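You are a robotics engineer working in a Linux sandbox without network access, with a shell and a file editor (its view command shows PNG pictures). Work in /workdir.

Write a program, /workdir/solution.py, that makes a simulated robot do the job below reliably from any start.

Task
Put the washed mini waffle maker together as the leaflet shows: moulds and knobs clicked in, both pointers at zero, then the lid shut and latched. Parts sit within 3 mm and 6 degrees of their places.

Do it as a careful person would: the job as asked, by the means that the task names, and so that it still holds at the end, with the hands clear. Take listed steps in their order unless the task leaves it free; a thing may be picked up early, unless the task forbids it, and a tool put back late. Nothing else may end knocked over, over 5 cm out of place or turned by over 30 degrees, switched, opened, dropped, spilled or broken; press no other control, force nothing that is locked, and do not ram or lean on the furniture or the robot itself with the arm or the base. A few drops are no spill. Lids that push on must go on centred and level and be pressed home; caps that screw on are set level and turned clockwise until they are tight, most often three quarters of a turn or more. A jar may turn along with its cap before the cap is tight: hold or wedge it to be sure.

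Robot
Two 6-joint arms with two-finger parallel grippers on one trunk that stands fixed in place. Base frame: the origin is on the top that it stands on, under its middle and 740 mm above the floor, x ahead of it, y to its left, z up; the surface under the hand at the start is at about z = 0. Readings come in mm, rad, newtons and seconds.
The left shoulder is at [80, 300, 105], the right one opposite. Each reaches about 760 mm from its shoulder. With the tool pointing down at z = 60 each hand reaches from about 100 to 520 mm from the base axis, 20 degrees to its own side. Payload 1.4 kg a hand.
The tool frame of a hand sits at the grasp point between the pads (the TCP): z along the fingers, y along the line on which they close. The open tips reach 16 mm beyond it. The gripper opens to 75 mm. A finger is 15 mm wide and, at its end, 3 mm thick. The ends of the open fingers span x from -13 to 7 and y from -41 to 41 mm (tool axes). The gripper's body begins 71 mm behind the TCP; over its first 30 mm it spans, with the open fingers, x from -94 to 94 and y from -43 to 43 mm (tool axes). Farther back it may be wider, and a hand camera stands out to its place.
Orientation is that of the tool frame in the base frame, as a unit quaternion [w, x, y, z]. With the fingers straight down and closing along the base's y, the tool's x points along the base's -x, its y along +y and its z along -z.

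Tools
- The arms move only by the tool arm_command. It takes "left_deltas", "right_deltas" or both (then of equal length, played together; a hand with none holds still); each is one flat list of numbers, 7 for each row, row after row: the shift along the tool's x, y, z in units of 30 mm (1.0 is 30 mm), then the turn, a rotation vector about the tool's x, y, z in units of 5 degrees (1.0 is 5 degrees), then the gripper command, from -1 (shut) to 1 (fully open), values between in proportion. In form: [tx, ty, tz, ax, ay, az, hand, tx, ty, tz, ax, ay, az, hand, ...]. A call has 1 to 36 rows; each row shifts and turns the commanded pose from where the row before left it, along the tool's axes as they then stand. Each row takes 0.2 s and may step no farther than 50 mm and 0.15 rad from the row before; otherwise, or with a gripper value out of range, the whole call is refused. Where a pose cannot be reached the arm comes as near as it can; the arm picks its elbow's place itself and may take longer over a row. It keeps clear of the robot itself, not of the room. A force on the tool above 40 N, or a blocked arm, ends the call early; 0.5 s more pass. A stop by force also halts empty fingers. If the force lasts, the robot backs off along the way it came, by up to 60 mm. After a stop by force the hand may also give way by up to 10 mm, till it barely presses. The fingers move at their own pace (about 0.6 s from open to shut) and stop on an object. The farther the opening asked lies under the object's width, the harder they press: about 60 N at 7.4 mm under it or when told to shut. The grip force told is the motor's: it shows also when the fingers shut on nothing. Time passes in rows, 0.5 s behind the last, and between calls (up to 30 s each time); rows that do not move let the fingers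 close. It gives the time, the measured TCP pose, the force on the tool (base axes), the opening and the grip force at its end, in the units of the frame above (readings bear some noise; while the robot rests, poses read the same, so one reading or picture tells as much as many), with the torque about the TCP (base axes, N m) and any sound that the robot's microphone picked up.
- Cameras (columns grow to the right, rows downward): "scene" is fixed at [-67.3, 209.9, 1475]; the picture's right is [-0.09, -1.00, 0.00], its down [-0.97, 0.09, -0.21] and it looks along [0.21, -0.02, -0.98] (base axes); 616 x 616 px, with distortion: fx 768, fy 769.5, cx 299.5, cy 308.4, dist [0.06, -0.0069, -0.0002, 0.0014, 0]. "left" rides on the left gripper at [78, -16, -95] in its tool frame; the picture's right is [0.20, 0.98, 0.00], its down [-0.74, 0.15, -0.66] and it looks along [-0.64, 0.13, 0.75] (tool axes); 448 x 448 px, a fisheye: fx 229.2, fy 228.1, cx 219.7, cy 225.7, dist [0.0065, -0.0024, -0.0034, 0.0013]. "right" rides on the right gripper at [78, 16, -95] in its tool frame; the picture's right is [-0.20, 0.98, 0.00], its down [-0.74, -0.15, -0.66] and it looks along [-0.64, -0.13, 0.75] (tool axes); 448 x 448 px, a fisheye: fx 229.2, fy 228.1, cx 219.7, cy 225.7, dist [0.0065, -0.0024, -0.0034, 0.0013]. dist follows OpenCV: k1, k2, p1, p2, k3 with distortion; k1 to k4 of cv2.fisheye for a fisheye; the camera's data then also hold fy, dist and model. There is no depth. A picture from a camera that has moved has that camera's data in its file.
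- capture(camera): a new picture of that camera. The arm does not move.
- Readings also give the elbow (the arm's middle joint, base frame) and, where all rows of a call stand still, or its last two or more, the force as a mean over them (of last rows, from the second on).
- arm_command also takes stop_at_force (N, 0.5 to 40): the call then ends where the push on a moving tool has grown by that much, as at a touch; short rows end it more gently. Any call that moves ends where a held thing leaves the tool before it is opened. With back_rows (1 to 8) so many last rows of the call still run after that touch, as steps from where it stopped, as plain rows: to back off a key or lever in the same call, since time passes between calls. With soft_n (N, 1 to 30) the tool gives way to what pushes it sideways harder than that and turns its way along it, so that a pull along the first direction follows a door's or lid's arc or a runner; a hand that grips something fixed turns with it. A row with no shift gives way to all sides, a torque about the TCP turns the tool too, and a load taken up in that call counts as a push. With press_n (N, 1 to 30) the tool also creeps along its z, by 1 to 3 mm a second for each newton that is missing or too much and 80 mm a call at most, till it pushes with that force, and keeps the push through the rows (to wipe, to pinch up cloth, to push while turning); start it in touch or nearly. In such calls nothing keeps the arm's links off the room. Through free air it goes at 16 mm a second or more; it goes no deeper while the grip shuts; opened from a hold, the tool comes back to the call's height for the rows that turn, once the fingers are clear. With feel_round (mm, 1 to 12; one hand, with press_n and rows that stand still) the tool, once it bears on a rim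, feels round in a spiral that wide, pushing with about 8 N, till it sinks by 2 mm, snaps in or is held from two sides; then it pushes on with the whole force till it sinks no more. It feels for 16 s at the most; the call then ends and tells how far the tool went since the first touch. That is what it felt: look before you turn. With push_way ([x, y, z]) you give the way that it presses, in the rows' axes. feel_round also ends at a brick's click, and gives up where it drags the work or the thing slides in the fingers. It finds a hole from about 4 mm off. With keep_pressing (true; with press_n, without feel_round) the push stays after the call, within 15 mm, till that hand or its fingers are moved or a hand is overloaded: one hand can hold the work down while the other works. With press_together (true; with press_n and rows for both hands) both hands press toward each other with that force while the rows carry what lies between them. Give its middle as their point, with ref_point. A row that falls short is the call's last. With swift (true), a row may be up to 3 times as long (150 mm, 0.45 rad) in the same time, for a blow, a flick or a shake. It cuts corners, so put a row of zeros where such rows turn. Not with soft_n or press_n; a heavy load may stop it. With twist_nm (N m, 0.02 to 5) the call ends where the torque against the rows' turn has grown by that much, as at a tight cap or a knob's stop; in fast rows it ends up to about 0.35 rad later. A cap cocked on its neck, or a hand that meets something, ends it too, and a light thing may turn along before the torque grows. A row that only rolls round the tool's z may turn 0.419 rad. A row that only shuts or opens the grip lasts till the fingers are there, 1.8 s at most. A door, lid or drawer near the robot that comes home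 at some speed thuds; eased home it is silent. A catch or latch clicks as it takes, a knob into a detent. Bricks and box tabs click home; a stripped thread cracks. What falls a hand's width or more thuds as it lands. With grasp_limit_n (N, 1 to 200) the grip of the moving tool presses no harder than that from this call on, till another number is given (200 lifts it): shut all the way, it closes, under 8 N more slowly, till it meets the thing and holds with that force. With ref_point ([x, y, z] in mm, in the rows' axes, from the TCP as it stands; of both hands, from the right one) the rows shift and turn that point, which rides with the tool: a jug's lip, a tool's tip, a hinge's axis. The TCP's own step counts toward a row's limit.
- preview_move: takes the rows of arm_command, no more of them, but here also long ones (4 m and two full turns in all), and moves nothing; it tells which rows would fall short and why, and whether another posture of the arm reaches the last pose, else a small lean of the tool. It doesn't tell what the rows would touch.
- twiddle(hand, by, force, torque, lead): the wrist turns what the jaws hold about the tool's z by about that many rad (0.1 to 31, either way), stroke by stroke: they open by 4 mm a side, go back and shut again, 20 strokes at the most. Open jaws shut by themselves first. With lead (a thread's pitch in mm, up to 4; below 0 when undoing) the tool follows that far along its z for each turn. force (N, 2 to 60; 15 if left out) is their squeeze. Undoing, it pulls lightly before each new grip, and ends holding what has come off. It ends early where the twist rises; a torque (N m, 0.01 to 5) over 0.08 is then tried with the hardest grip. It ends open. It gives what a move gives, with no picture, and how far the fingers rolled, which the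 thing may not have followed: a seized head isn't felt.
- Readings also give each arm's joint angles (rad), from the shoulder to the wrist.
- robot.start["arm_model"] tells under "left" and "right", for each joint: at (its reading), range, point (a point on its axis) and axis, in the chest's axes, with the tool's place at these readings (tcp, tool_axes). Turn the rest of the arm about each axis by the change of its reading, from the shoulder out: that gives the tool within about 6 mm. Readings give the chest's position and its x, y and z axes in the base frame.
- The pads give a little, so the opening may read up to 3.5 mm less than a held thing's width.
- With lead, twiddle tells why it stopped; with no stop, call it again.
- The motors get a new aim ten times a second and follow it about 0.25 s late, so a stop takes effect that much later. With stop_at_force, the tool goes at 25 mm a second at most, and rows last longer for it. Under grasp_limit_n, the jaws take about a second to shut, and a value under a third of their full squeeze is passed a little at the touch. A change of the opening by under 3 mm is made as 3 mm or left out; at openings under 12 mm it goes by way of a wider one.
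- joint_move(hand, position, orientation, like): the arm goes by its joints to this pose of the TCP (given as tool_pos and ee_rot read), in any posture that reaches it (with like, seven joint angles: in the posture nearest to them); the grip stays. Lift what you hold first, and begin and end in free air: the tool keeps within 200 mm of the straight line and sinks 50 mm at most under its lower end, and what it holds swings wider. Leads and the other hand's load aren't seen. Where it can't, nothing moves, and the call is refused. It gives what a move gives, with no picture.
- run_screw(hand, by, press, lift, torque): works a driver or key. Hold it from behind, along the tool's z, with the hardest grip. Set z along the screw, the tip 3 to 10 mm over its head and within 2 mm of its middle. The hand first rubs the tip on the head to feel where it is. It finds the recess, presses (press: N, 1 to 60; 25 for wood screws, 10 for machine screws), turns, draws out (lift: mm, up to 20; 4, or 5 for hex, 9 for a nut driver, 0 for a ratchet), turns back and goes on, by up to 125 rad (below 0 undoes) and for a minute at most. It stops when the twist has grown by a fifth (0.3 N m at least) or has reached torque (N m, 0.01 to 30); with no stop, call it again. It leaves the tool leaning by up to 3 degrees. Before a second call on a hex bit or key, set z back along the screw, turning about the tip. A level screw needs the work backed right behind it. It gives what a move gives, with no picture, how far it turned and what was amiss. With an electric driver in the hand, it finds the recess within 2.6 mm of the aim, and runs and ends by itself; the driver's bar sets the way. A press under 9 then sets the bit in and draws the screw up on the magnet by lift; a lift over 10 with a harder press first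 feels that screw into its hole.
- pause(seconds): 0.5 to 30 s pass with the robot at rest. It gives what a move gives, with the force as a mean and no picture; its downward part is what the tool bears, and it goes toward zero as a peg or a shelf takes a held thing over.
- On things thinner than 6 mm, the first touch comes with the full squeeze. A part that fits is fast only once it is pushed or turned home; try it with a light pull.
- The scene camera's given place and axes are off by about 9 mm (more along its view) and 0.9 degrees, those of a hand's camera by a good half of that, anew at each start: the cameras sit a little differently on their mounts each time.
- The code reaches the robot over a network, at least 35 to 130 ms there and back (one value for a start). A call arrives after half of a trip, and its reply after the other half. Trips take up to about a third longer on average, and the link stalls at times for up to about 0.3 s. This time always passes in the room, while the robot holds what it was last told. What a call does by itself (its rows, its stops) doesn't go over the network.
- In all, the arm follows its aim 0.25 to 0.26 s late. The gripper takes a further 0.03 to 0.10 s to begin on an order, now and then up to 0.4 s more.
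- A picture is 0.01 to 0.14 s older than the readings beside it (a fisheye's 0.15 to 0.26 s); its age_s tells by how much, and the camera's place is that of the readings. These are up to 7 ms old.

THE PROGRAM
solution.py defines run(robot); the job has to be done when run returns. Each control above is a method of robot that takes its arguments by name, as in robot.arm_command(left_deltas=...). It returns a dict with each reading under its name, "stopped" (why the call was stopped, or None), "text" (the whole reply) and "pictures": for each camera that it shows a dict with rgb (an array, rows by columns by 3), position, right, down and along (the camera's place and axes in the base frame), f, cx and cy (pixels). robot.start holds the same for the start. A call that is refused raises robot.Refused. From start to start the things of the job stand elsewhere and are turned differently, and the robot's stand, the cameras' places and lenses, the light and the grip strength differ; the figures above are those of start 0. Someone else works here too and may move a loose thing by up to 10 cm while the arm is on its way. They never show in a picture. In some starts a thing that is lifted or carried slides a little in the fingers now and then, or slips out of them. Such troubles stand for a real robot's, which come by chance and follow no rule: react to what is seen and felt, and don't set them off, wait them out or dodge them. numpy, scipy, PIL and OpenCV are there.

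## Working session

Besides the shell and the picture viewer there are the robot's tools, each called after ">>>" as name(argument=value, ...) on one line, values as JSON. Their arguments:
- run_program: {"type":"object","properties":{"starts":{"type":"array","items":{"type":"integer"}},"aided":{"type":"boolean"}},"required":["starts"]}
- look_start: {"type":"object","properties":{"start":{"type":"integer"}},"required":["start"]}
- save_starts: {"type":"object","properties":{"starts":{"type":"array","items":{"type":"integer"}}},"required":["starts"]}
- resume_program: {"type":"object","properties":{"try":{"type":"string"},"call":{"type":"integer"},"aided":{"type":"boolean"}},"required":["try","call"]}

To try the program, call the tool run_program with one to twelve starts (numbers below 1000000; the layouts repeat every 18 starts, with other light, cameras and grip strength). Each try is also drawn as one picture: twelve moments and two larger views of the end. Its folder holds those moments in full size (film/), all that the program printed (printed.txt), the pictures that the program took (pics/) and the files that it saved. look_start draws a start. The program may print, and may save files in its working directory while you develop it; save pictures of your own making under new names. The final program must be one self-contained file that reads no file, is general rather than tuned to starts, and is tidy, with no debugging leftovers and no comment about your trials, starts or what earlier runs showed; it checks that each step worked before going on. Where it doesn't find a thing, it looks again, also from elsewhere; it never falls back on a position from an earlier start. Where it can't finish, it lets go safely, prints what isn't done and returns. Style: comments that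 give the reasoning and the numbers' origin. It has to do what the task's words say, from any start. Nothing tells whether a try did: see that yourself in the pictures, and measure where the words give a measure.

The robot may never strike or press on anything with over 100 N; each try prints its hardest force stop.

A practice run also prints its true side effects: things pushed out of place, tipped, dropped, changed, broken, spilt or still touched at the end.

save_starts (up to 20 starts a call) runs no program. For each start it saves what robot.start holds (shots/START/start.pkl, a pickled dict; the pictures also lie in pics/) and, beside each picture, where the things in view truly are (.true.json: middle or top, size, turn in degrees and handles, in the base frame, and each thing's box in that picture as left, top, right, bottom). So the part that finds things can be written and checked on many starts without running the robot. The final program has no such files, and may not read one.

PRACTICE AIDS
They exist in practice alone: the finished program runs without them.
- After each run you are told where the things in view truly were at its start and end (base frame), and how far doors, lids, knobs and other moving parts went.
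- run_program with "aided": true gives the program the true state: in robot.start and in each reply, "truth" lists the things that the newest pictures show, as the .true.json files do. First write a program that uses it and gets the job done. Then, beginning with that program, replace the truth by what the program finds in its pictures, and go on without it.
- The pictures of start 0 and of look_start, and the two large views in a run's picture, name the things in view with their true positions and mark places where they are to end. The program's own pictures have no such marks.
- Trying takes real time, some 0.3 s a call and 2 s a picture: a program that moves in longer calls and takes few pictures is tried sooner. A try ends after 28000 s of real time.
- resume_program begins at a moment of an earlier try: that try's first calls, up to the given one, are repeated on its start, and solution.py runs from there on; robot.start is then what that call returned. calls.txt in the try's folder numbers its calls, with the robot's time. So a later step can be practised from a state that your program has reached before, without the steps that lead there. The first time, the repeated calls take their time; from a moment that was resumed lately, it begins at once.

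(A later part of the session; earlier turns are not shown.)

```bash
cd /workdir; cat src/50_parts.py src/60_room.py
```

```text
# --------------------------------------------------------------------------- the parts
# A part's frame: origin in the middle of its underside, z up. A trough is long in y, and a knob's
# pointer lies along x, so that each part is in place when it has its seat's frame.

MOULD_TOP, MOULD_FOOT = (rectangle(26.8, 26.8, z, 1, BRIGHTER, 6, 6) for z in (14, 0))
MOULD_HOLLOW = circle(24.75, 14, 1, BRIGHTER, 28)
MOULD_STUDS = np.vstack([moved(shift(x, y), rectangle(2.4, 2.4, 11.9, 1, DARKER, 0.6))
                         for x in (-18, -6, 6, 18) for y in (-18, -6, 6, 18) if abs(x) + abs(y) < 30])
TROUGH_MOUTH = rectangle(9.85, 33.05, 15, 1, BRIGHTER, 3, 4)
CUP_MOUTH = circle(11.75, 16, 1, BRIGHTER, 24)
KNOB_TOP, KNOB_FOOT = circle(13.15, 17.1, 1, EITHER, 24), circle(13.5, 0, 1, EITHER, 24)
KNOB_POINTER = np.vstack([edge((1.5, 1.45 * s, 18.2), (12, 1.45 * s, 18.2), (0, s, 0), BRIGHTER, 2.5)
                          for s in (1, -1)])


def mould_marks(eye):
    """A mould is darker than what is round it, and its walls are darker than its top."""
    top, wall = MOULD_TOP.copy(), facing(MOULD_TOP, eye)
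    top[wall > 0, 9] = DARKER
    outward = np.hstack([MOULD_STUDS[:, :6], MOULD_STUDS[:, :3] * [1, 1, 0] / 18])
    studs = (facing(MOULD_STUDS, eye) > 0.25) & (facing(outward, eye) < 0.3)
    return np.vstack([top[(wall < 0) | (wall > 0.2)], MOULD_FOOT[wall > 0.05],
                      MOULD_HOLLOW[facing(MOULD_HOLLOW, eye) < -0.1], MOULD_STUDS[studs]])


def knob_marks(eye):
    return np.vstack([KNOB_TOP, KNOB_FOOT[facing(KNOB_FOOT, eye) > 0.2], KNOB_POINTER])


class Kind:
    """A kind of part: half its size in plan, its height, the turn after which it looks the same
    (0 if round), its marks as seen from an eye, and whether it clicks into its seat."""

    def __init__(self, name, half, height, period, marks, clicks):
        self.name, self.half, self.height, self.period = name, np.array(half), height, period
        self.marks, self.clicks = marks, clicks
        self.rounding = half[0] if period in (0, 360) else 3.0


MOULD = Kind("mould", (27, 27), 14, 90, mould_marks, True)
TROUGH = Kind("drip trough", (11, 34), 15, 180, lambda eye: TROUGH_MOUTH, False)
CUP = Kind("corner cup", (13, 13), 16, 0, lambda eye: CUP_MOUTH, False)
HEAT = Kind("heat knob", (13.5, 13.5), 18, 360, knob_marks, True)
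TIMER = Kind("timer knob", (13.5, 13.5), 18, 360, knob_marks, True)


SURE = 0.55                 # a part's weight from half its marks at 170 mm, or all at 340 mm


class Part:
    """A part at a pose; its weight says how well it has been seen there."""

    def __init__(self, kind, pose, weight=0.0):
        self.kind, self.pose, self.weight = kind, pose, weight

    def solid(self, base=np.eye(4), grow=0.0):
        x, y = self.kind.half + grow
        return solid(base @ self.pose, (-x, x), (-y, y), (0, self.kind.height + grow), self.kind.rounding + grow)

    def outline(self):
        """Points round its underside."""
        if self.kind.period in (0, 360):
            return carry(self.pose, circle(self.kind.half[0], 0, 1, 0, 12)[:, :3])
        return carry(self.pose, rectangle(*self.kind.half, 0, 1, 0, -1, 7)[:, :3])


def part_sight(view, camera, kind, pose, solids=()):
    local = inv(pose) @ camera
    marks = kind.marks(local[:3, 3])
    return view, camera, marks[view.shows(local, marks[:, :3]) & ~hidden(solids, camera[:3, 3], carry(pose, marks[:, :3]))]


def fit_part(view, kind, guess, solids=(), reaches=(5, 3, 2, 2), sink=1.5):
    """Fit a part that stands level; sink is the doubt (mm) about the height that it stands at."""
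    camera = view.camera
    spread = (8, 8, sink, 0.3, 0.3, 10 if kind.period else 0.1)
    return Fit(lambda pose: [part_sight(view, camera, kind, pose, solids)], guess, spread, reaches)


def colours(view, camera, pose, points):
    return view.sample(view.rgb, view.project(camera, carry(pose, points))[None], cv2.INTER_LINEAR)[0].astype(float)


def pointer_of(view, camera, pose):
    """Direction of the darkest ray on a knob's top, how much darker it is than the rest of the
    top, and how uneven that rest is (both as logarithms)."""
    angles = np.radians(np.arange(0, 360, 5))
    rays = np.array([[r * np.cos(a), r * np.sin(a), 18] for a in angles for r in (4, 6, 8, 10)])
    light = np.log(colours(view, camera, pose, rays).max(1) + 10).reshape(len(angles), -1)
    best = light.mean(1).argmin()
    rest = np.abs(wrap(np.degrees(angles - angles[best]))) > 40
    return np.degrees(angles[best]), np.median(np.median(light[rest], 0) - light[best]), light[rest].std()


def confirm(view, kind, guess, solids):
    """The part that a candidate really is, or None. Colours are taken against the surroundings,
    so that the light and the camera's cast drop out."""
    camera, (x, y), grid = view.camera, kind.half, np.linspace(-0.6, 0.6, 5)
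    inner = np.log(colours(view, camera, guess, [[a * x, b * y, kind.height] for a in grid for b in grid]) + 5)
    outer = np.log(colours(view, camera, guess, rectangle(x + 7, y + 7, kind.height / 2, 1, 0, 4, 5)[:, :3]) + 5)
    tint = np.median(inner, 0) - np.percentile(outer, 70, axis=0)
    warmth, on_table = tint[0] - tint[2], guess[2, 3] < 10
    if kind is TIMER:
        turn, dark, uneven = pointer_of(view, camera, guess)
        if dark < 0.2 or uneven > 0.15:
            return None
        kind, guess = HEAT if warmth > 0.5 else TIMER, guess @ spin(z=turn)
    elif abs(warmth) > 0.3 or (kind is MOULD and on_table and tint.mean() > -0.5):
        return None
    elif kind is CUP and inner.mean(1).std() < 0.15:        # bright steel always shows a glint
        return None
    fit = fit_part(view, kind, guess, solids, sink=3)
    whole = len(kind.marks(carry(inv(fit.pose), camera[:3, 3])))
    if fit.share < (0.55 if kind is MOULD else 0.68) or fit.count < (0.4 if kind is CUP else 0.45) * whole:
        return None
    if kind is TROUGH:      # any two long edges look like its sides, so both ends have to show
        ends = fit.marks[fit.hits, 7]
        if min((ends > 0.5).sum(), (ends < -0.5).sum()) < 2:
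            return None
    if kind.period == 360:
        turn, dark, uneven = pointer_of(view, camera, fit.pose)
        if abs(wrap(turn)) > 12 or dark < 0.3 or uneven > 0.08:
            return None
    distance = np.linalg.norm(fit.pose[:3, 3] - camera[:3, 3])
    return Part(kind, flat(*fit.pose[:2, 3], yaw_of(fit.pose), fit.pose[2, 3]), (fit.count / whole * 250 / distance) ** 2)


def find_parts(view, solids, z=0.0):
    """The parts that a view shows upright at height z. Large ones come first, since their details
    resemble small ones."""
    eye, parts, taken = view.camera[:3, 3], [], []
    order = [MOULD, TIMER, TROUGH, CUP]
    for kind, guess, _ in sorted(candidates(view, z), key=lambda found: (order.index(found[0]), -found[2])):
        top = carry(guess, [[0, 0, kind.height]])
        if hidden(np.array(taken), eye, top)[0] or hidden(solids, eye, Part(kind, guess).outline() + [0, 0, 15]).mean() > 0.6:
            continue
        part = confirm(view, kind, guess, solids)
        if part:
            parts.append(part)
            taken.append(part.solid(grow=8))
    return parts


def candidates(view, z=0.0):
    """Places where the edges seen from above resemble a part's top: (kind, pose, score)."""
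    camera, step = view.camera, 1.5
    points, pixels = plan_view(view, camera, camera[:2, 3], 1.7 * (camera[2, 3] - z - 15), z + 15, step)
    plan = cv2.GaussianBlur(view.sample(np.log(view.gray + 10), pixels, cv2.INTER_LINEAR), (0, 0), 0.7)
    seen = view.shows(camera, points)
    gx, gy = np.gradient(plan)
    size = np.hypot(gx, gy) + 1e-6
    # Every clear edge counts alike, however strong: shadows and glints change contrast a lot.
    strength = seen / (size + 0.025)
    signed = [gx * strength, gy * strength]
    unsigned = [(gx * gx - gy * gy) / size * strength, 2 * gx * gy / size * strength]
    shapes = [(MOULD, 10, np.vstack([rectangle(27, 27, 0, 1, 0, 5, 1.5), circle(24.2, 0, 1, 0, 100)]), 0.3),
              (TROUGH, 6, rectangle(10.2, 33.2, 0, 1, 0, 2, 1.5), 0.45),
              (CUP, 1, circle(12.1, 0, 1, 0, 100), 0.45), (TIMER, 360, circle(13.3, 0, 1, 0, 100), 0.3)]
    found = []
    for kind, turn, outline, least in shapes:
        yaws, scores = range(0, max(kind.period, 1), turn), []
        for yaw in yaws:
            marks = moved(spin(z=yaw), outline)
            reach = int(np.hypot(*kind.half) / step) + 2
            cells, (nx, ny) = np.round(marks[:, :2] / step).astype(int) + reach, marks[:, 6:8].T
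            pairs = zip(unsigned, (nx * nx - ny * ny, 2 * nx * ny)) if kind is TIMER else zip(signed, (nx, ny))
            score = 0
            for image, values in pairs:
                pattern = np.zeros((2 * reach + 1,) * 2, np.float32)
                np.add.at(pattern, (cells[:, 0], cells[:, 1]), values / len(marks))
                score = score + cv2.filter2D(image.astype(np.float32), -1, pattern)
            scores.append(score)
        best, which = np.max(scores, 0), np.argmax(scores, 0)
        for i, j in np.argwhere((best > least) & (best == cv2.dilate(best, np.ones((13, 13))))):
            found.append((kind, flat(*points[i, j, :2], yaws[which[i, j]], z), best[i, j]))
    return found


# --------------------------------------------------------------------------- the room
# The hand as points with a radius, in the tool's axes. The radii hold a margin that grows with the
# distance from the fingertips, which is all that the camera guides.

# Sections of a finger: z, x of its sloping front edge (the back edge is at 7), thickness, margin.
FINGER = np.array([(x, y, z, margin) for z, front, thick, margin in (
    (16, -3, 3, 0), (11, -8, 3.7, 0), (6, -13, 4.5, 0), (-3, -21, 6, 1), (-12, -30, 8, 2), (-24, -41, 14, 3),
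    (-35, -51, 19, 4), (-47, -85, 28, 5), (-64, -85, 28, 5)) for x in np.linspace(front, 7, 3) for y in (0, thick)])
PALM = np.array([(x, y, z, 6) for x in (-94, -60, -26, 8) for y in (-43, 0, 43) for z in (-62, -82)] +
                [(-44, 0, z, 36) for z in (-100, -130, -160)] +         # the roll joint's housing
                [(85, -16, -95, 23), (50, -16, -95, 18)])               # the camera and its stalk


def hinged(angle):
    """How the lid has moved, in the maker's frame, when it is raised by this angle (180 is shut)."""
    return HINGE @ spin(x=-angle) @ inv(HINGE)


def arm_points(arm, q, opening):
    """Points (x, y, z, radius) of the hand and of the wrist, whose motor stands out 90 mm."""
    pose, axes, points = arm.kin.chain(q + arm.offsets)
    finger = FINGER + [0, opening / 2, 0, 0]
    hand = np.vstack([finger, finger * [1, -1, 1, 1], PALM])
    middle = points[5] + axes[5] * ((points[4] - points[5]) @ axes[5])
    ring = [middle + 90 * axes[4] + 32 * (np.cos(a) * axes[3] + np.sin(a) * np.cross(axes[4], axes[3]))
            for a in np.arange(8) * np.pi / 4]
    places = np.vstack([carry(pose, hand[:, :3]), ring, points[3], (points[2] + points[3]) / 2])
    return np.column_stack([carry(arm.base, places), np.r_[hand[:, 3], [6] * 8, 48, 40]])


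class Room:
    """What is known of the surroundings, to keep the arm clear of them."""

    def __init__(self, foot):
        self.maker, self.lid = None, 0.0
        self.loose, self.seated = [], []        # in the base frame and in the maker's
        self.rightmost = np.inf                 # right of all parts lie other people's things
        self.gap = None                         # the middle of the gap between the leaflets
        self.wall = None                        # y of the side wall
        # The robot's mast, and the plate and the housing of the arm's own foot.
        self.fixed = [solid(np.eye(4), (-50, 50), (-50, 50), (0, 400), 50),
                      solid(shift(*foot), (-35, 35), (-100, 100), (0, 5)),
                      solid(shift(*foot), (-40, 40), (-40, 40), (0, 110), 40)]
        # The table, and the zone round the foot in which the robot refuses to have its hand.
        self.barred = [solid(np.eye(4), (-900, 900), (-900, 900), (-99, 0)),
                       solid(shift(*foot), (-72, 72), (-72, 72), (30, 150), 72)]

    def add_wall(self, y, slope):
        self.wall = y
        self.fixed.append(solid(flat(self.maker[0, 3], y, np.degrees(slope)), (-900, 900), (-2, 300), (0, 900)))

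    def add_leaflets(self, x, left_end, right_start):
        """Two leaflets on deep stands, in one plane with a gap between."""
        self.gap = np.array([x, (left_end + right_start) / 2])
        for ys in ((left_end - 4, 900), (-900, right_start + 4)):
            self.fixed.append(solid(shift(x) @ spin(y=LEAN), (-5, 250), ys, (-140, 305)))

    def maker_solids(self, lid=None):
        pose, turned = self.maker, self.maker @ hinged(self.lid if lid is None else lid)
        return [solid(pose, (-151, 104), (-77, 77), (0, 38), 10),           # the base
                solid(pose, (-90, 98), (-105, -78), (20, 56)),              # the hinge
                solid(turned, (-102, 102), (-260.5, -105), (2, 36), 10),
                solid(turned, (-112, -100), (-198, -169), (29, 35)),        # the lid's tab
                solid(turned, (-21, 21), (-294, -258), (20, 33)),           # its handle
                solid(pose, (-146, -110), (-15, 15), (38, 54))]             # the latch

    def standing(self):
        """All but the loose parts."""
        if self.maker is None:
            return np.array(self.fixed)
        seated = [part.solid(self.maker @ hinged(self.lid if part.pose[1, 3] < HINGE[1, 3] else 0))
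                  for part in self.seated]
        return np.array(self.fixed + self.maker_solids() + seated)

    def things(self, without=None):
        loose = [part.solid() for part in self.loose if part is not without and part.weight > SURE]
        return np.vstack([self.standing(), *loose])

    def solids(self, without=None):
        return np.vstack([self.barred, self.things(without)])


def clearance(arm, q, opening, solids, held=None):
    """Least distance of the arm, and of the part in its fingers, from the solids, less the margins."""
    points = arm_points(arm, q, opening)
    if held is not None:
        outline = carry(arm.model(q), held.outline())
        points = np.vstack([points, np.column_stack([outline, np.zeros(len(outline))])])
    return (distances(solids, points[:, :3]) - points[:, 3]).min()
```

```bash
cd /workdir; cat src/70_plan.py src/85_lid.py
```

```text
# --------------------------------------------------------------------------- planning

SEAT_Z = 37.0               # a seated part's underside
TIP = shift(2, 0, 16)       # the middle of the fingertips' ends, in the tool's axes
# The leaflet's steps 2 to 6. Far seats come first, so that parts don't hide them from the camera.
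SEATS = ([(MOULD, shift(35 * x, 35 * y, SEAT_Z)) for x, y in CORNERS] +
         [(MOULD, LID_SEATS @ shift(35 * x, 35 * y, SEAT_Z)) for x, y in CORNERS] +
         [(TROUGH, shift(84 * x, 0, SEAT_Z)) for x in (1, -1)] +
         [(CUP, shift(84 * x, 57.8 * y, SEAT_Z)) for y in (-1, 1) for x in (-y, y)] +
         [(HEAT, shift(-130, 46.6, SEAT_Z + 1)), (TIMER, shift(-130, -46.6, SEAT_Z + 1))])
PITCHES = (5, 10, 0, 15, -5, 20, -10, 24, -15, 28, -20)
HOVER = 15.0                # height of the last look before a descent
ROOMY = 5.0                 # more clearance than this is worth nothing


def grasp(heading, pitch):
    """The tool's pose in a part's frame. The fingertips stay 6 mm over the underside, since
    the seats' rims come up to 4."""
    tips = 6 + 5 * abs(np.sin(np.radians(pitch)))
    return tool_down((0, 0, tips), heading, pitch) @ inv(TIP)


def posture_cost(arm, pose, opening, solids):
    """How cramped it is to settle over a pose and go down to it; inf if that can't be done."""
    q = arm.joints(pose, 0.1)
    if q is None:
        return np.inf
    least = clearance(arm, q, opening, solids)
    if least > 0:
        back = arm.above(q, HOVER) + BACK_OFF + APPROACH * DEAD_BAND
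        least = min(least, clearance(arm, back, opening, solids) + 3)
    if least <= 0:
        return np.inf
    return 4 * max(ROOMY - least, 0) + 3 * abs(q[5]) + 40 * max(0.2 - arm.kin.room(q), 0)


class Plan:
    """A way to take a part to its seat: the grasp, and the part's poses at both ends. A part that
    looks the same after a turn may be turned so at either end."""

    def __init__(self, cost=np.inf, grip=None, width=0.0, turn=0.0, goal=None):
        self.cost, self.grip, self.width, self.turn, self.goal = cost, grip, width, turn, goal


def grasps(kind):
    """The ways to hold a part: cost, grasp, and the part's width between the pads."""
    for pitch in PITCHES:
        for heading in {180: (0, 90), 360: range(0, 360, 10)}.get(kind.period, (0,)):
            # The camera looks down by 49 degrees less the pitch; a flat view measures badly.
            yield abs(pitch - 5) * 0.4 + max(pitch - 20, 0), grasp(heading, pitch), 2 * kind.half[int(heading != 90)]


def best_turn(arm, kind, pose, grip, opening, solids):
    """The least posture cost among the turns that leave a part looking the same, and that turn."""
    return min((posture_cost(arm, pose @ spin(z=turn) @ grip, opening, solids), turn)
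               for turn in range(0, 360, kind.period or 15))


def plan_move(arm, room, part, seat, instead_of=None):
    kind, solids, best = part.kind, room.solids(without=instead_of), Plan()
    for cost, grip, width in grasps(kind):
        if cost < best.cost:
            take, turn = best_turn(arm, kind, part.pose, grip, min(width + 12, 75), solids)
            if cost + take < best.cost:
                put, goal = best_turn(arm, kind, room.maker @ seat, grip, width + 8, solids)
                if cost + take + put < best.cost:
                    best = Plan(cost + take + put, grip, width, turn, seat @ spin(z=goal))
    return best


def cramped(arm, room, kind, seat):
    """Whether the wall leaves no grasp that sets a part into this seat with a good view of it."""
    solids = np.vstack([room.barred, room.standing()])
    return not any(best_turn(arm, kind, room.maker @ seat, grip, width + 8, solids)[0] < np.inf
                   for cost, grip, width in grasps(kind) if cost < 7)


def polar(arm, place):
    """Distance and direction of a place from the arm's foot."""
    x, y = place[:2] - arm.foot
    return np.hypot(x, y), np.degrees(np.arctan2(y, x))


def viewpoints(arm, room, place, height=70.0):
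    """Joint angles from which the camera sees a place well, past the open fingers; best first."""
    solids, (radius, azimuth) = room.solids(), polar(arm, place)
    aim = carry(flat(*arm.foot, azimuth), (max(radius, 165), 0, 0))     # the hand can't come nearer to its foot
    blockers = room.standing()
    for short in (0, 50, 100, 160):
        for swing, pitch in itertools.product((0, -35, 35, -70, 70, -100, 100), (5, 20, -15)):
            pose = flat(*aim[:2], azimuth + swing, place[2]) @ tool_down((-short - 10, 0, height + short / 3), 0, pitch)
            q = arm.joints(pose)
            if (q is not None and min(clearance(arm, at, 75, solids) for at in (q, q + BACK_OFF)) > 8
                    and not hidden(blockers, carry(pose, arm.mount[:3, 3]), place[None] + [0, 0, 16])[0]):
                yield q


def plan_drag(arm, room, part, good):
    """A way to slide a part with the shut fingertips in its hollow, to where good(part) holds:
    the tool's pose at the start and the shift, or None. The tips may lean any way, so they get
    at parts that the open fingers don't."""
    others, things = room.solids(without=part), room.things(without=part)
    radius, azimuth = polar(arm, part.pose[:3, 3])
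    depth = {MOULD: 10, TROUGH: 6, CUP: 7}.get(part.kind, part.kind.height)
    spots = [(0, 0)] + {TROUGH: [(0, 22), (0, -22)], CUP: [(6, 0), (-6, 0), (0, 6), (0, -6)]}.get(part.kind, [])
    rim = part.outline() + [0, 0, part.kind.height / 2]
    now = min(distances(things, rim).min(), 4) - 0.5
    poses = []
    for (x, y), lean, roll in itertools.product(spots, range(-36, 55, 6), (0, 45, -45, 75, -75, 105, -105)):
        pose = tool_down(carry(part.pose, (x, y, depth)), azimuth, lean) @ spin(z=roll) @ inv(TIP)
        cost = posture_cost(arm, pose, 0, others)
        if cost < np.inf:
            poses.append((cost + abs(lean) + np.hypot(x, y), len(poses), pose))
    for length, swing in itertools.product(range(30, 241, 30), (0, 20, -20, 45, -45, 70, -70, 100, -100)):
        heading = np.radians(azimuth + swing + 180 * (radius > 300))
        way = length * np.array([np.cos(heading), np.sin(heading), 0])
        shares = np.linspace(0, 1, length // 15 + 1)[1:]
        there = Part(part.kind, shift(*way) @ part.pose)
        if (not 190 < polar(arm, there.pose[:3, 3])[0] < 500 or there.pose[1, 3] < room.rightmost - 10 or
                distances(things, rim + way).min() < 15 or
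                min(distances(things, rim + way * share).min() for share in shares) < now):
            continue
        for _, _, pose in sorted(poses)[:12]:
            if all(posture_cost(arm, shift(*way * share) @ pose, 0, others) < np.inf for share in shares):
                if good(there):
                    return pose, way
                break
    return None



def handle_grasp(angle, pitch, skew=0.0):
    """The tool's pose in the maker's frame when it pinches the sides of the lid's handle, which
    swivels between the pads as the lid rises by angle."""
    return hinged(angle) @ shift(0, -285, 26) @ spin(z=-skew) @ tool_down((0, 0, 0), 90, pitch + angle) @ shift(1, 0, -6)


def plan_lid(arm, room):
    """Angle, pitch and skew of handle_grasp along the lid's way, as far as the hand has room.
    High up the wrist can't point straight down, so the pads have to stand askew on the handle;
    the pitches are chosen, by dynamic programming, to keep that skew small."""
    ways = {4: (0.0, [])}
    for angle in np.r_[0:169:6, 172, 175, 177, 179, 180]:
        solids, longer = np.array(room.fixed + room.maker_solids(angle)[:-2]), {}
        for pitch in range(-28, 45, 2 if angle > 160 else 4):
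            options = [(cost + (pitch - before) ** 2, way) for before, (cost, way) in ways.items() if abs(pitch - before) <= 8]
            for skew in range(0, 27, 2) if options else ():
                q = arm.joints(room.maker @ handle_grasp(angle, pitch, skew), 0.04)
                if q is not None:
                    if clearance(arm, q, 42, solids) > (-5 if angle > 160 else 2):
                        longer[pitch] = (min(options)[0] + skew ** 2, min(options)[1] + [(angle, pitch, skew)])
                    break
        if not longer:
            break
        ways = longer
    way = np.array(min(ways.values())[1], float).reshape(-1, 3)
    if not len(way):
        raise Trouble("the fingers have no room at the lid's handle")
    way[1:, 2] = gaussian_filter1d(maximum_filter1d(way[:, 2], 3), 1.0)[1:]
    return way


def flap_grasp(angle, heading, pitch):
    """The tool's pose in the maker's frame when its tips pinch the sides of the latch's flap."""
    return tool_down(carry(LATCH @ spin(y=angle), (-27, 0, 3)), heading, pitch) @ shift(-2, 0, -10)


def flap_push(angle, heading, tilt):
    """The tool's pose when the side of the shut fingers, 12 mm above their ends, lies against the
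    flap's outer corner."""
    turn = spin(y=-tilt) @ tool_down((0, 0, 0), heading) @ shift(-2, 0, -4)
    section = carry(turn, [(x, y, 4) for x in (-15, 7) for y in (-4.8, 4.8)])
    return shift(*carry(LATCH @ spin(y=angle), (-31, 0, -2)) - [section[:, 0].max(), 0, 0]) @ turn


def first_clear(arm, room, pose_of, angles, choices, opening):
    """The first of the choices with which the arm has room at all these angles of the flap."""
    solids = np.array(room.barred + room.fixed + room.maker_solids()[:-1] +
                      [part.solid(room.maker) for part in room.seated[-2:]])
    for choice in choices:
        path = [arm.joints(room.maker @ pose_of(angle, *choice)) for angle in angles]
        if all(q is not None and clearance(arm, q, opening, solids) > -1.5 for q in path):
            return choice
    raise Trouble("the hand has no room at the latch")

    # ---- the lid and the latch

    def pinch(self, grip, width, play, force):
        """Take hold of the maker with the tool at this pose in its frame."""
        arm, room = self.arm, self.room
        arm.opening = width + play
        self.go(arm.above(self.reach(room.maker @ grip), 35), 3)
        for _ in range(3):
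            before = room.maker
            q = self.reach(self.locate(arm.look()) @ grip)
            if gap(before @ grip, room.maker @ grip) < 10:
                break
            self.go(arm.above(q, 35), 3)
        arm.settle(arm.above(q, 25), 1)
        if arm.descend(q)["stopped"]:
            raise Trouble("the fingers met something at the maker")
        arm.grip(0, 6, grasp_limit_n=force)
        note("pinch", arm.width, to_six(inv(room.maker @ grip) @ arm.pose) * [1, 1, 1, 57, 57, 57])
        if abs(arm.width - width) > 4:
            raise Trouble("the fingers closed to %.1f mm on the maker, not to %d" % (arm.width, width))

    def locate(self, view):
        """The maker's pose from a close view; if it isn't where it was, it is searched for."""
        room = self.room
        if room.lid:
            return self.sight_knobs(view)
        maker = self.sight_maker(view)
        if maker is None:
            maker = room.maker = self.find_maker(view)
        return maker

    def sight_knobs(self, view):
        """The pose of the shut maker, whose lid hides the seats, from its two knobs."""
        room = self.room
        knobs = [part for part in room.seated if part.kind.period == 360]
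        span = gap(knobs[0].pose, knobs[1].pose)

        def sights(pose):
            marks = np.vstack([moved(knob.pose, part_sight(view, view.camera, knob.kind, pose @ knob.pose)[2])
                               for knob in knobs])
            return [(view, view.camera, marks)]

        spots = [pose[:3, 3] for kind, pose, _ in candidates(view, knobs[0].pose[2, 3]) if kind is TIMER]
        guesses = [flat(*(a + b)[:2] / 2, np.degrees(np.arctan2(b[0] - a[0], a[1] - b[1]))) @ shift(-knobs[0].pose[0, 3])
                   for a, b in itertools.permutations(spots, 2) if a[1] > b[1] and abs(np.linalg.norm(a - b) - span) < 6]
        fit = max((Fit(sights, guess, (6, 6, 1.5, 0.3, 0.3, 4), (6, 4, 3, 2, 2)) for guess in guesses + [room.maker]),
                  key=lambda fit: fit.count)
        note("  knobs", fit.share, fit.count, len(guesses), to_six(inv(room.maker) @ fit.pose) * [1, 1, 1, 57, 57, 57])
        if fit.share < 0.5 or fit.count < 35:
            raise Trouble("the knobs of the shut maker are not to be seen")
        room.maker = flat(*fit.pose[:2, 3], yaw_of(fit.pose))
        return fit.pose

    def let_go(self, opening):
        """Take the load off the fingers, so that they don't jump, then open them and lift."""
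        self.arm.move([(self.arm.q_aim + self.arm.q) / 2, self.arm.q])
        self.arm.grip(opening)

    def make_room(self):
        """Draw the maker from the wall by its handle, and square it to the wall, till the hand has room."""
        arm, room = self.arm, self.room
        length = min(WALL_ROOM - (room.wall - room.maker[1, 3]), MOST_PULL - self.pulled)
        if length < 4:
            return
        grip = handle_grasp(*plan_lid(arm, room)[0])
        self.pinch(grip, 42, 18, LID_GRIP)
        start, yaw = arm.pose, yaw_of(room.maker)
        goal = shift(y=-length) @ room.maker @ spin(z=-max(yaw, 0)) @ handle_grasp(0, 4)
        try:
            for trail in arm.follow(arm.line(start, goal, 6.0), 5, 45):
                pass
            note("  pull", trail, arm.pose[:3, 3] - start[:3, 3], arm.force, arm.lead)
        finally:
            # The maker trails its handle like a cart, so the way across turns it.
            x, y = carry(inv(room.maker), [start[:3, 3], arm.pose[:3, 3]]).T[:2]
            moved_by = flat(0, y[1] - y[0], np.degrees((x[0] - x[1]) / y[0]))
            self.pulled, room.maker = self.pulled - moved_by[1, 3], room.maker @ moved_by
        self.let_go(60)
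        arm.rise(35)
        self.locate(arm.look())

    def shut_lid(self):
        arm, room = self.arm, self.room
        self.make_room()
        way = plan_lid(arm, room)
        if way[-1, 0] < 160:
            raise Trouble("the hand has no room to shut the lid")
        self.pinch(handle_grasp(*way[0]), 42, 18, LID_GRIP)
        note("lid to", way[-1], way[:, 1].min(), way[:, 1].max(), way[:, 2].max())
        for trail in arm.follow([self.reach(room.maker @ handle_grasp(*step), -0.03) for step in way[1:]], 10,
                                force=np.interp(way[1:, 2], (0, 5), (LID_GRIP, 10))):
            x, y, z = carry(inv(room.maker @ HINGE) @ arm.pose, (-1, 0, 6))
            note("  lid", trail, "a", (np.degrees(np.arctan2(z, -y)) + 97.4) % 360 - 90, "r", np.hypot(y, z) - 194.9, "x", x, arm.force, arm.lead, arm.width)
            if arm.width < 30:
                raise Trouble("the handle slipped from the fingers")
        room.lid = 180.0
        self.let_go(60)
        arm.rise(35)

    def lift_flap(self):
        arm, room = self.arm, self.room
        # Near its own foot the arm has no room for the camera behind the fingers, unless it turns aside.
        choice = first_clear(arm, room, flap_grasp, (0, 55), itertools.product((0, -8, -16, -24, -30), (25, 32, 18)), 42)
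        note("flap", choice)
        self.pinch(flap_grasp(0, *choice), 30, 12, 30)
        for trail in arm.follow([self.reach(room.maker @ flap_grasp(angle, *choice)) for angle in range(8, 57, 8)], 4, 45):
            x, y, z = carry(inv(room.maker @ LATCH) @ arm.pose, (2, 0, 10))
            note("  flap", trail, "a", np.degrees(np.arctan2(z, -x)) - 6.3, "r", np.hypot(x, z) - 27.2, "y", y, arm.force, arm.lead, arm.width)
        self.let_go(44)
        arm.rise(30)

    def push_flap(self):
        arm, room = self.arm, self.room
        choice = first_clear(arm, room, flap_push, (45, 90), itertools.product((90, -90, -70, 70, -50, 50), (14, 22)), 0)
        arm.opening = 0
        self.go(arm.above(self.reach(room.maker @ shift(-7) @ flap_push(45, *choice)), 35), 3)
        q = self.reach(self.locate(arm.look()) @ shift(-7) @ flap_push(45, *choice))
        arm.settle(arm.above(q, 25), 1.5)
        arm.descend(q)
        for trail in arm.follow([self.reach(room.maker @ flap_push(angle, *choice)) for angle in range(48, 105, 8)], 3, 60):
            note("  push", trail, carry(inv(room.maker) @ arm.pose @ inv(flap_push(90, *choice)), (-116.5, 0, 76.5)), np.degrees(np.arcsin((inv(room.maker) @ arm.pose)[0, 2])), arm.force, arm.lead)
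        self.let_go(0)
        arm.slide(room.maker[:3, 0] * -20, 3)
        arm.rise(30)

    def latch(self):
        arm, room = self.arm, self.room
        arm.opening = 75
        self.locate(self.look_from(carry(room.maker, (-140, 10, 125)), yaw_of(room.maker) + 80, 10))
        self.lift_flap()
        self.push_flap()
        arm.opening = 75
        self.locate(self.look_from(carry(room.maker, (-125, 40, 135)), yaw_of(room.maker) + 80, 10))
        self.look_from(carry(room.maker, (-150, 10, 125)), yaw_of(room.maker) + 85, 35)
```

```bash
cd /workdir; cat src/80_job.py
```

```text
# --------------------------------------------------------------------------- the job

CRUISE = 105.0              # the tool's height on the way: a held part clears the maker by 25 mm
FIRM = 200                  # the pads hold by friction of 0.4, so a push of 25 N needs the full grip
GENTLE = 20
LID_GRIP = 25
WALL_ROOM = 158.0           # from the maker's middle: what the hand needs to ease the lid home
MOST_PULL = 38.0            # the maker may not end 50 mm from where it stood
# Places to look from, high over whatever lies on the table: distance and direction from the arm's
# foot, swing of the heading, pitch, height, opening. The openings differ for calibrate_mount.
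SURVEY = [(210, 20, 0, -15, 135, 50), (175, -10, 80, 0, 125, 75), (210, -35, 0, -15, 135, 75), (230, -60, 0, 0, 135, 25),
          (250, -78, 0, 0, 135, 75), (410, -68, 0, 0, 135, 50), (470, -45, 45, 0, 150, 0),
          (490, -32, -20, 0, 160, 0), (380, -42, 0, 0, 135, 75), (260, 4, -4, 3, 130, 75)]
# Places to look at the maker from, in its frame: place, heading, pitch.
MAKER_VIEWS = [((0, -40, 130), 0, 12), ((-170, -50, 120), 15, 0), ((-60, -75, 120), -65, 0),
               ((-30, -190, 110), 55, 0), ((10, -130, 170), 10, 25)]


def note(*words):
    pass


class Job:
    def __init__(self, robot):
        self.arm = Arm(robot, "left")
        self.room = Room(self.arm.foot)
        self.held = None            # the part in the fingers, in the tool's frame
        self.pulled = 0.0           # how far the maker has been drawn from the wall

    # ---- getting about

    def go(self, q, tolerance=np.inf, height=CRUISE):
        """Travel to q at a safe height. Where the direct way is tight, the wrist does its turning
        at a hub in front of the foot."""
        arm, solids = self.arm, self.room.solids()
        up, down = arm.column(arm.q, height), arm.column(q + BACK_OFF, height)
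        hub = arm.joints(tool_down((*(arm.foot + [280, -60]), CRUISE + 20), -12, 10))
        hubs = [np.r_[hub[:4], end[4:]] for end in (up[-1], down[-1])]
        best = (-np.inf, None)
        for stations in ([], hubs[:1], hubs[1:], hubs, [hub]):
            path = arm.across([up[-1], *stations, down[-1]], height)
            free = [clearance(arm, at, max(arm.opening, arm.width), solids, self.held) for at in [up[-1]] + path]
            best = max(best, (min(free), path), key=lambda option: option[0])
            if min(free) >= min(10, free[0] - 0.5, free[-1] - 0.5):
                best = (min(free), path)
                break
        arm.settle(q, tolerance, up[1:] + best[1] + down[-2::-1])

    def reach(self, pose, margin=0.03):
        q = self.arm.joints(pose, margin)
        if q is None:
            raise Trouble("the arm does not reach (%.0f, %.0f, %.0f)" % tuple(pose[:3, 3]))
        return q

    def look_from(self, place, heading, pitch):
        """A view from a pose, with more pitch if it takes that to reach; None if there's no room."""
        for extra in range(0, 30, 3):
            q = self.arm.joints(tool_down(place, heading, pitch + extra))
            if q is not None and clearance(self.arm, q, 75, self.room.solids(), self.held) > 8:
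                self.go(q)
                return self.arm.look()
        return None

    def survey(self):
        views = []
        for radius, azimuth, swing, pitch, z, opening in SURVEY:
            self.arm.opening = opening if self.held is None else self.arm.opening
            place = carry(flat(*self.arm.foot, azimuth), (radius, 0, z))
            views.append(self.look_from(place, azimuth + swing, pitch))
        return [view for view in views + [self.look_into_gap()] if view]

    def look_into_gap(self):
        if self.room.gap is not None:
            self.arm.opening = 75
            return self.look_from((*(self.room.gap - [15, 0]), 125), -15, 12)

    # ---- getting to know the place

    def explore(self):
        arm, room = self.arm, self.room
        arm.sync()
        views = self.survey()
        calibrate_mount(arm, views)
        room.maker = self.find_maker(views[-1])
        for _ in range(3):      # a maker that is moved meanwhile spoils the round
            near, sightings = [], []
            for place, heading, pitch in MAKER_VIEWS:
                view = self.look_from(carry(room.maker, place), yaw_of(room.maker) + heading, pitch)
                fit = view and Fit(lambda pose: [maker_sight(view, pose)], room.maker, (20, 20, 20, 5, 5, 5),
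                                   (10, 6, 4, 3, 2, 2))
                if view and fit.share < 0.7:
                    fit = search_maker(view)
                if view and fit.share > 0.6:
                    near.append(view)
                    sightings.append((view.q, inv(fit.pose) @ view.camera))
                    room.maker, error = calibrate_arm(arm, sightings)
            note("calibrated", len(sightings), error)
            if len(sightings) > 2 and error < 2:
                break
        else:
            raise Trouble("the views of the maker do not agree")
        room.add_wall(*find_wall(views + near, room.maker)[1:])
        room.add_leaflets(*find_leaflets(views + near, room.maker, room.wall))
        note("maker", room.maker[:2, 3], yaw_of(room.maker), "wall", room.wall)
        for view in filter(None, views + near + [self.look_into_gap()]):
            self.take_stock(view)
        note(*[(part.kind.name[:4], *part.pose[:2, 3].round(), round(part.weight, 1)) for part in room.loose])

    def find_maker(self, view):
        """Search for the maker in this view, and else from other places over the bench."""
        for x, y in ((330, 340), (380, 250), (280, 380), (300, 200)):
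            fit = view and search_maker(view, self.room.seated, self.held)
            if fit and fit.share > 0.55 and fit.count > 60:
                return flat(*fit.pose[:2, 3], yaw_of(fit.pose))
            view = self.look_from((x, y, 130), 0, 3)
        raise Trouble("the waffle maker is not to be seen")

    def sight_maker(self, view):
        """The maker's pose as this view has it, or None if it isn't where it was. What is left of
        the arm's errors is the same for the maker and the fingers, so it drops out."""
        room = self.room
        fit = Fit(lambda pose: [maker_sight(view, pose, room.seated, self.held)], room.maker, (6, 6, 3, 1, 1, 1.5),
                  (10, 6, 4, 3, 2, 2))
        note("  maker", fit.share, fit.count, to_six(inv(room.maker) @ fit.pose) * [1, 1, 1, 57, 57, 57], fit.error[:3])
        if fit.share < 0.5 or fit.count < 30:
            return None
        room.maker = flat(*fit.pose[:2, 3], yaw_of(fit.pose))
        return fit.pose

    def take_stock(self, view, fresh=False):
        """Add what a view shows to the list of loose parts. A fresh view outweighs older ones."""
        room = self.room
        blockers = room.standing()
        found = find_parts(view, blockers)
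        for part in room.loose if fresh else ():     # what should show and doesn't, has gone
            rim = part.outline() + [0, 0, part.kind.height]
            if (all(gap(part.pose, other.pose) > 25 for other in found) and view.shows(view.camera, rim).all() and
                    gap(part.pose, view.camera) < 170 and not hidden(blockers, view.camera[:3, 3], rim).any()):
                part.weight = min(part.weight / 3, 1.0)
        for part in found:
            if part.weight > SURE:
                room.rightmost = min(room.rightmost, part.pose[1, 3])
            rivals = [other for other in room.loose if distances(other.solid()[None], part.pose[None, :3, 3])[0] < 10
                      or distances(part.solid()[None], other.pose[None, :3, 3])[0] < 10]
            for other in rivals:
                if other.kind is part.kind:
                    if other.weight > 2 * part.weight and not (fresh and part.weight > 0.8):
                        part.pose = other.pose
                    part.weight += other.weight
            if all(other.kind is part.kind or other.weight < part.weight or fresh and part.weight > 0.8
                   for other in rivals):
                room.loose = [other for other in room.loose if other not in rivals] + [part]
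        return [part for part in found if part in room.loose]

    def inspect(self, part):
        """Look at a part from close by, from up to two sides. If it isn't there, it is struck off."""
        self.arm.opening = 75
        last = None
        for q in viewpoints(self.arm, self.room, part.pose[:3, 3]):
            if last is not None and abs(q[5] - last[5]) < 0.8:
                continue
            self.go(q)
            for seen in self.take_stock(self.arm.look(), fresh=True):
                if seen.kind is part.kind and gap(seen.pose, part.pose) < 30:
                    return seen
            if last is not None:
                break
            last = q
        self.room.loose = [other for other in self.room.loose if other is not part]
        return None

    # ---- one part

    def choose(self, kind, seat):
        """A loose part of this kind that has just been seen, and a plan for it."""
        arm, room = self.arm, self.room
        searches, tried = 0, []
        for _ in range(12):
            # Those by the lid's handle come first, then those that lie handy; faint finds are last.
            handle = room.maker @ shift(y=-295)
            parts = sorted((part for part in room.loose if part.kind is kind and
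                            all(gap(part.pose, pose) > 20 for pose in tried)),
                           key=lambda part: (part.weight < SURE, gap(part.pose, handle) > 70,
                                             abs(polar(arm, part.pose[:3, 3])[0] - 330)))
            if not parts:
                if searches == 1:
                    break
                searches += 1
                for view in self.survey():
                    self.take_stock(view, fresh=True)
                continue
            part = next((part for part in parts if part.weight > SURE and plan_move(arm, room, part, seat).grip is not None),
                        parts[0])
            part = self.inspect(part)
            if part is None:
                continue
            plan = plan_move(arm, room, part, seat)
            if plan.grip is not None:
                return part, plan
            drag = plan_drag(arm, room, part, lambda there: plan_move(arm, room, there, seat, part).grip is not None)
            if drag:
                self.drag(part, *drag)
            else:
                tried.append(part.pose)
        return None, None

    def refit(self, part):
        """Measure a part again from where the hand hovers; returns how far it was off."""
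        room, view = self.room, self.arm.look()
        fit = fit_part(view, part.kind, part.pose, np.array(room.maker_solids()), (12, 8, 5, 3, 2, 2))
        note("  refit", fit.share, fit.count, to_six(inv(part.pose) @ fit.pose) * [1, 1, 1, 57, 57, 57])
        if fit.share < 0.5 or fit.count < 7:
            raise Trouble("the %s is not seen under the hand" % part.kind.name)
        off, part.pose = gap(part.pose, fit.pose), flat(*fit.pose[:2, 3], yaw_of(fit.pose), fit.pose[2, 3])
        return off

    def drag(self, part, pose, way):
        arm = self.arm
        note("drag", part.kind.name, part.pose[:2, 3], way)
        offset = inv(part.pose) @ pose
        arm.opening = 0
        self.go(arm.above(self.reach(pose), 35), 2)
        self.refit(part)
        q = self.reach(part.pose @ offset)
        arm.settle(arm.above(q, 25), 1)
        arm.descend(q)
        start, length = carry(arm.pose, TIP[:3, 3]), np.linalg.norm(way)
        for _ in range(8):
            left = length - (carry(arm.pose, TIP[:3, 3]) - start) @ way / length
            note("  left", left, carry(arm.pose, TIP[:3, 3])[2] - part.pose[2, 3], arm.force)
            if left < 5 or arm.press(3, way * min(left, 60) / length, int(min(left, 60) / 6) + 2)["stopped"]:
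                break
        part.pose = shift(*(carry(arm.pose, TIP[:3, 3]) - start)[:2]) @ part.pose
        arm.rise(25)

    def pick(self, part, plan):
        arm, kind = self.arm, part.kind
        offset = spin(z=plan.turn) @ plan.grip
        arm.opening = min(plan.width + 12, 75)
        self.go(arm.above(self.reach(part.pose @ offset), 25), 2)
        for _ in range(3):
            off = self.refit(part)
            q = self.reach(part.pose @ offset)
            arm.settle(arm.above(q, 25), 1)
            if off < 5:
                break
        if arm.descend(q)["stopped"]:
            raise Trouble("the fingers met something over the %s" % kind.name)
        held = Part(kind, inv(arm.pose) @ part.pose @ spin(z=plan.turn))
        arm.grip(0, 6, grasp_limit_n=FIRM if kind.clicks else GENTLE)
        note("  gripped", arm.width, to_six(inv(plan.grip @ held.pose)) * [1, 1, 1, 57, 57, 57])
        if abs(arm.width + 1 - plan.width) > 3.5:
            raise Trouble("the fingers closed to %.1f mm on the %s" % (arm.width, kind.name))
        self.held, self.source = held, part.pose @ offset
        self.room.loose.remove(part)

    def sight_held(self, view):
        """Measure how the part sits in the fingers: it may slide and tip between the pads."""
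        arm, held = self.arm, self.held
        fit = Fit(lambda pose: [part_sight(view, arm.mount, held.kind, pose)], held.pose, (3, 3, 1.5, 1.5, 1.5, 2),
                  (8, 5, 3, 2, 2))
        note("  held", fit.share, fit.count, to_six(inv(held.pose) @ fit.pose) * [1, 1, 1, 57, 57, 57])
        if fit.share < 0.4:
            raise Trouble("the %s is not seen in the fingers" % held.kind.name)
        held.pose = fit.pose

    def line_up(self, goal):
        """Bring the held part HOVER over its seat; returns the joint angles that seat it and the
        maker's pose."""
        arm, room = self.arm, self.room
        self.go(arm.above(self.reach(room.maker @ goal @ inv(self.held.pose)), 35), 3)
        for _ in range(6):
            view = arm.look()
            self.sight_held(view)
            maker = self.sight_maker(view)
            if maker is None:
                room.maker = self.find_maker(view)
                self.go(arm.above(self.reach(room.maker @ goal @ inv(self.held.pose)), 35), 3)
                continue
            q = self.reach(maker @ goal @ inv(self.held.pose))
            miss = to_six(inv(arm.model(arm.above(q, HOVER))) @ arm.pose)
            miss = max(np.linalg.norm(miss[:3]), 40 * np.linalg.norm(miss[3:]))     # 40 mm: a part's corner
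            if miss > 0.7:
                arm.settle(arm.above(q, HOVER), 0.6 if miss < 10 else 1.5)
            if miss < 4:
                return q, maker
        raise Trouble("the %s does not come to rest over its seat" % self.held.kind.name)

    def put(self, plan):
        arm, kind = self.arm, self.held.kind
        for attempt in range(4):
            q, maker = self.line_up(plan.goal)
            snaps = arm.snaps
            arm.descend(q)

            def offset():
                return to_six(inv(maker @ plan.goal) @ arm.pose @ self.held.pose) * [1, 1, 1, 57, 57, 57]
            note("  down", offset())
            for force in (12, 20, 25, 30) if kind.clicks else (6,):
                if arm.snaps == snaps:
                    arm.press(force)
                    note("  press", force, offset(), arm.snaps - snaps)
            if arm.snaps > snaps if kind.clicks else offset()[2] < 2:
                break
            arm.rise(HOVER)
        else:
            raise Trouble("the %s does not go into its seat" % kind.name)
        if kind.clicks:
            arm.press(3)        # or the fingers would shoot down as they open
        arm.grip(plan.width + 8)
        self.held = None
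        self.room.seated.append(Part(kind, plan.goal))
        arm.rise(25)

    def install(self, kind, seat):
        if cramped(self.arm, self.room, kind, seat):
            self.make_room()
        for _ in range(4):
            try:
                part, plan = self.choose(kind, seat)
                if part is None:
                    break
                note(kind.name, seat[:2, 3], "from", part.pose[:2, 3], "cost", plan.cost, "pitch", np.degrees(np.arccos(-plan.grip[2, 2])))
                self.pick(part, plan)
                self.put(plan)
                return
            except Trouble as trouble:
                print("trying again:", trouble)
                self.recover()
        raise Trouble("a %s is not in its seat" % kind.name)

    def recover(self):
        arm = self.arm
        if self.held is not None and arm.width < self.held.kind.half[0]:
            self.held = None
        if self.held is None:
            arm.grip(min(arm.width + 8, 75))
        if arm.pose[2, 3] < 80:
            arm.rise(25)
        else:
            arm.sync()
        if self.held is not None:
            raise Trouble("still holding")
```

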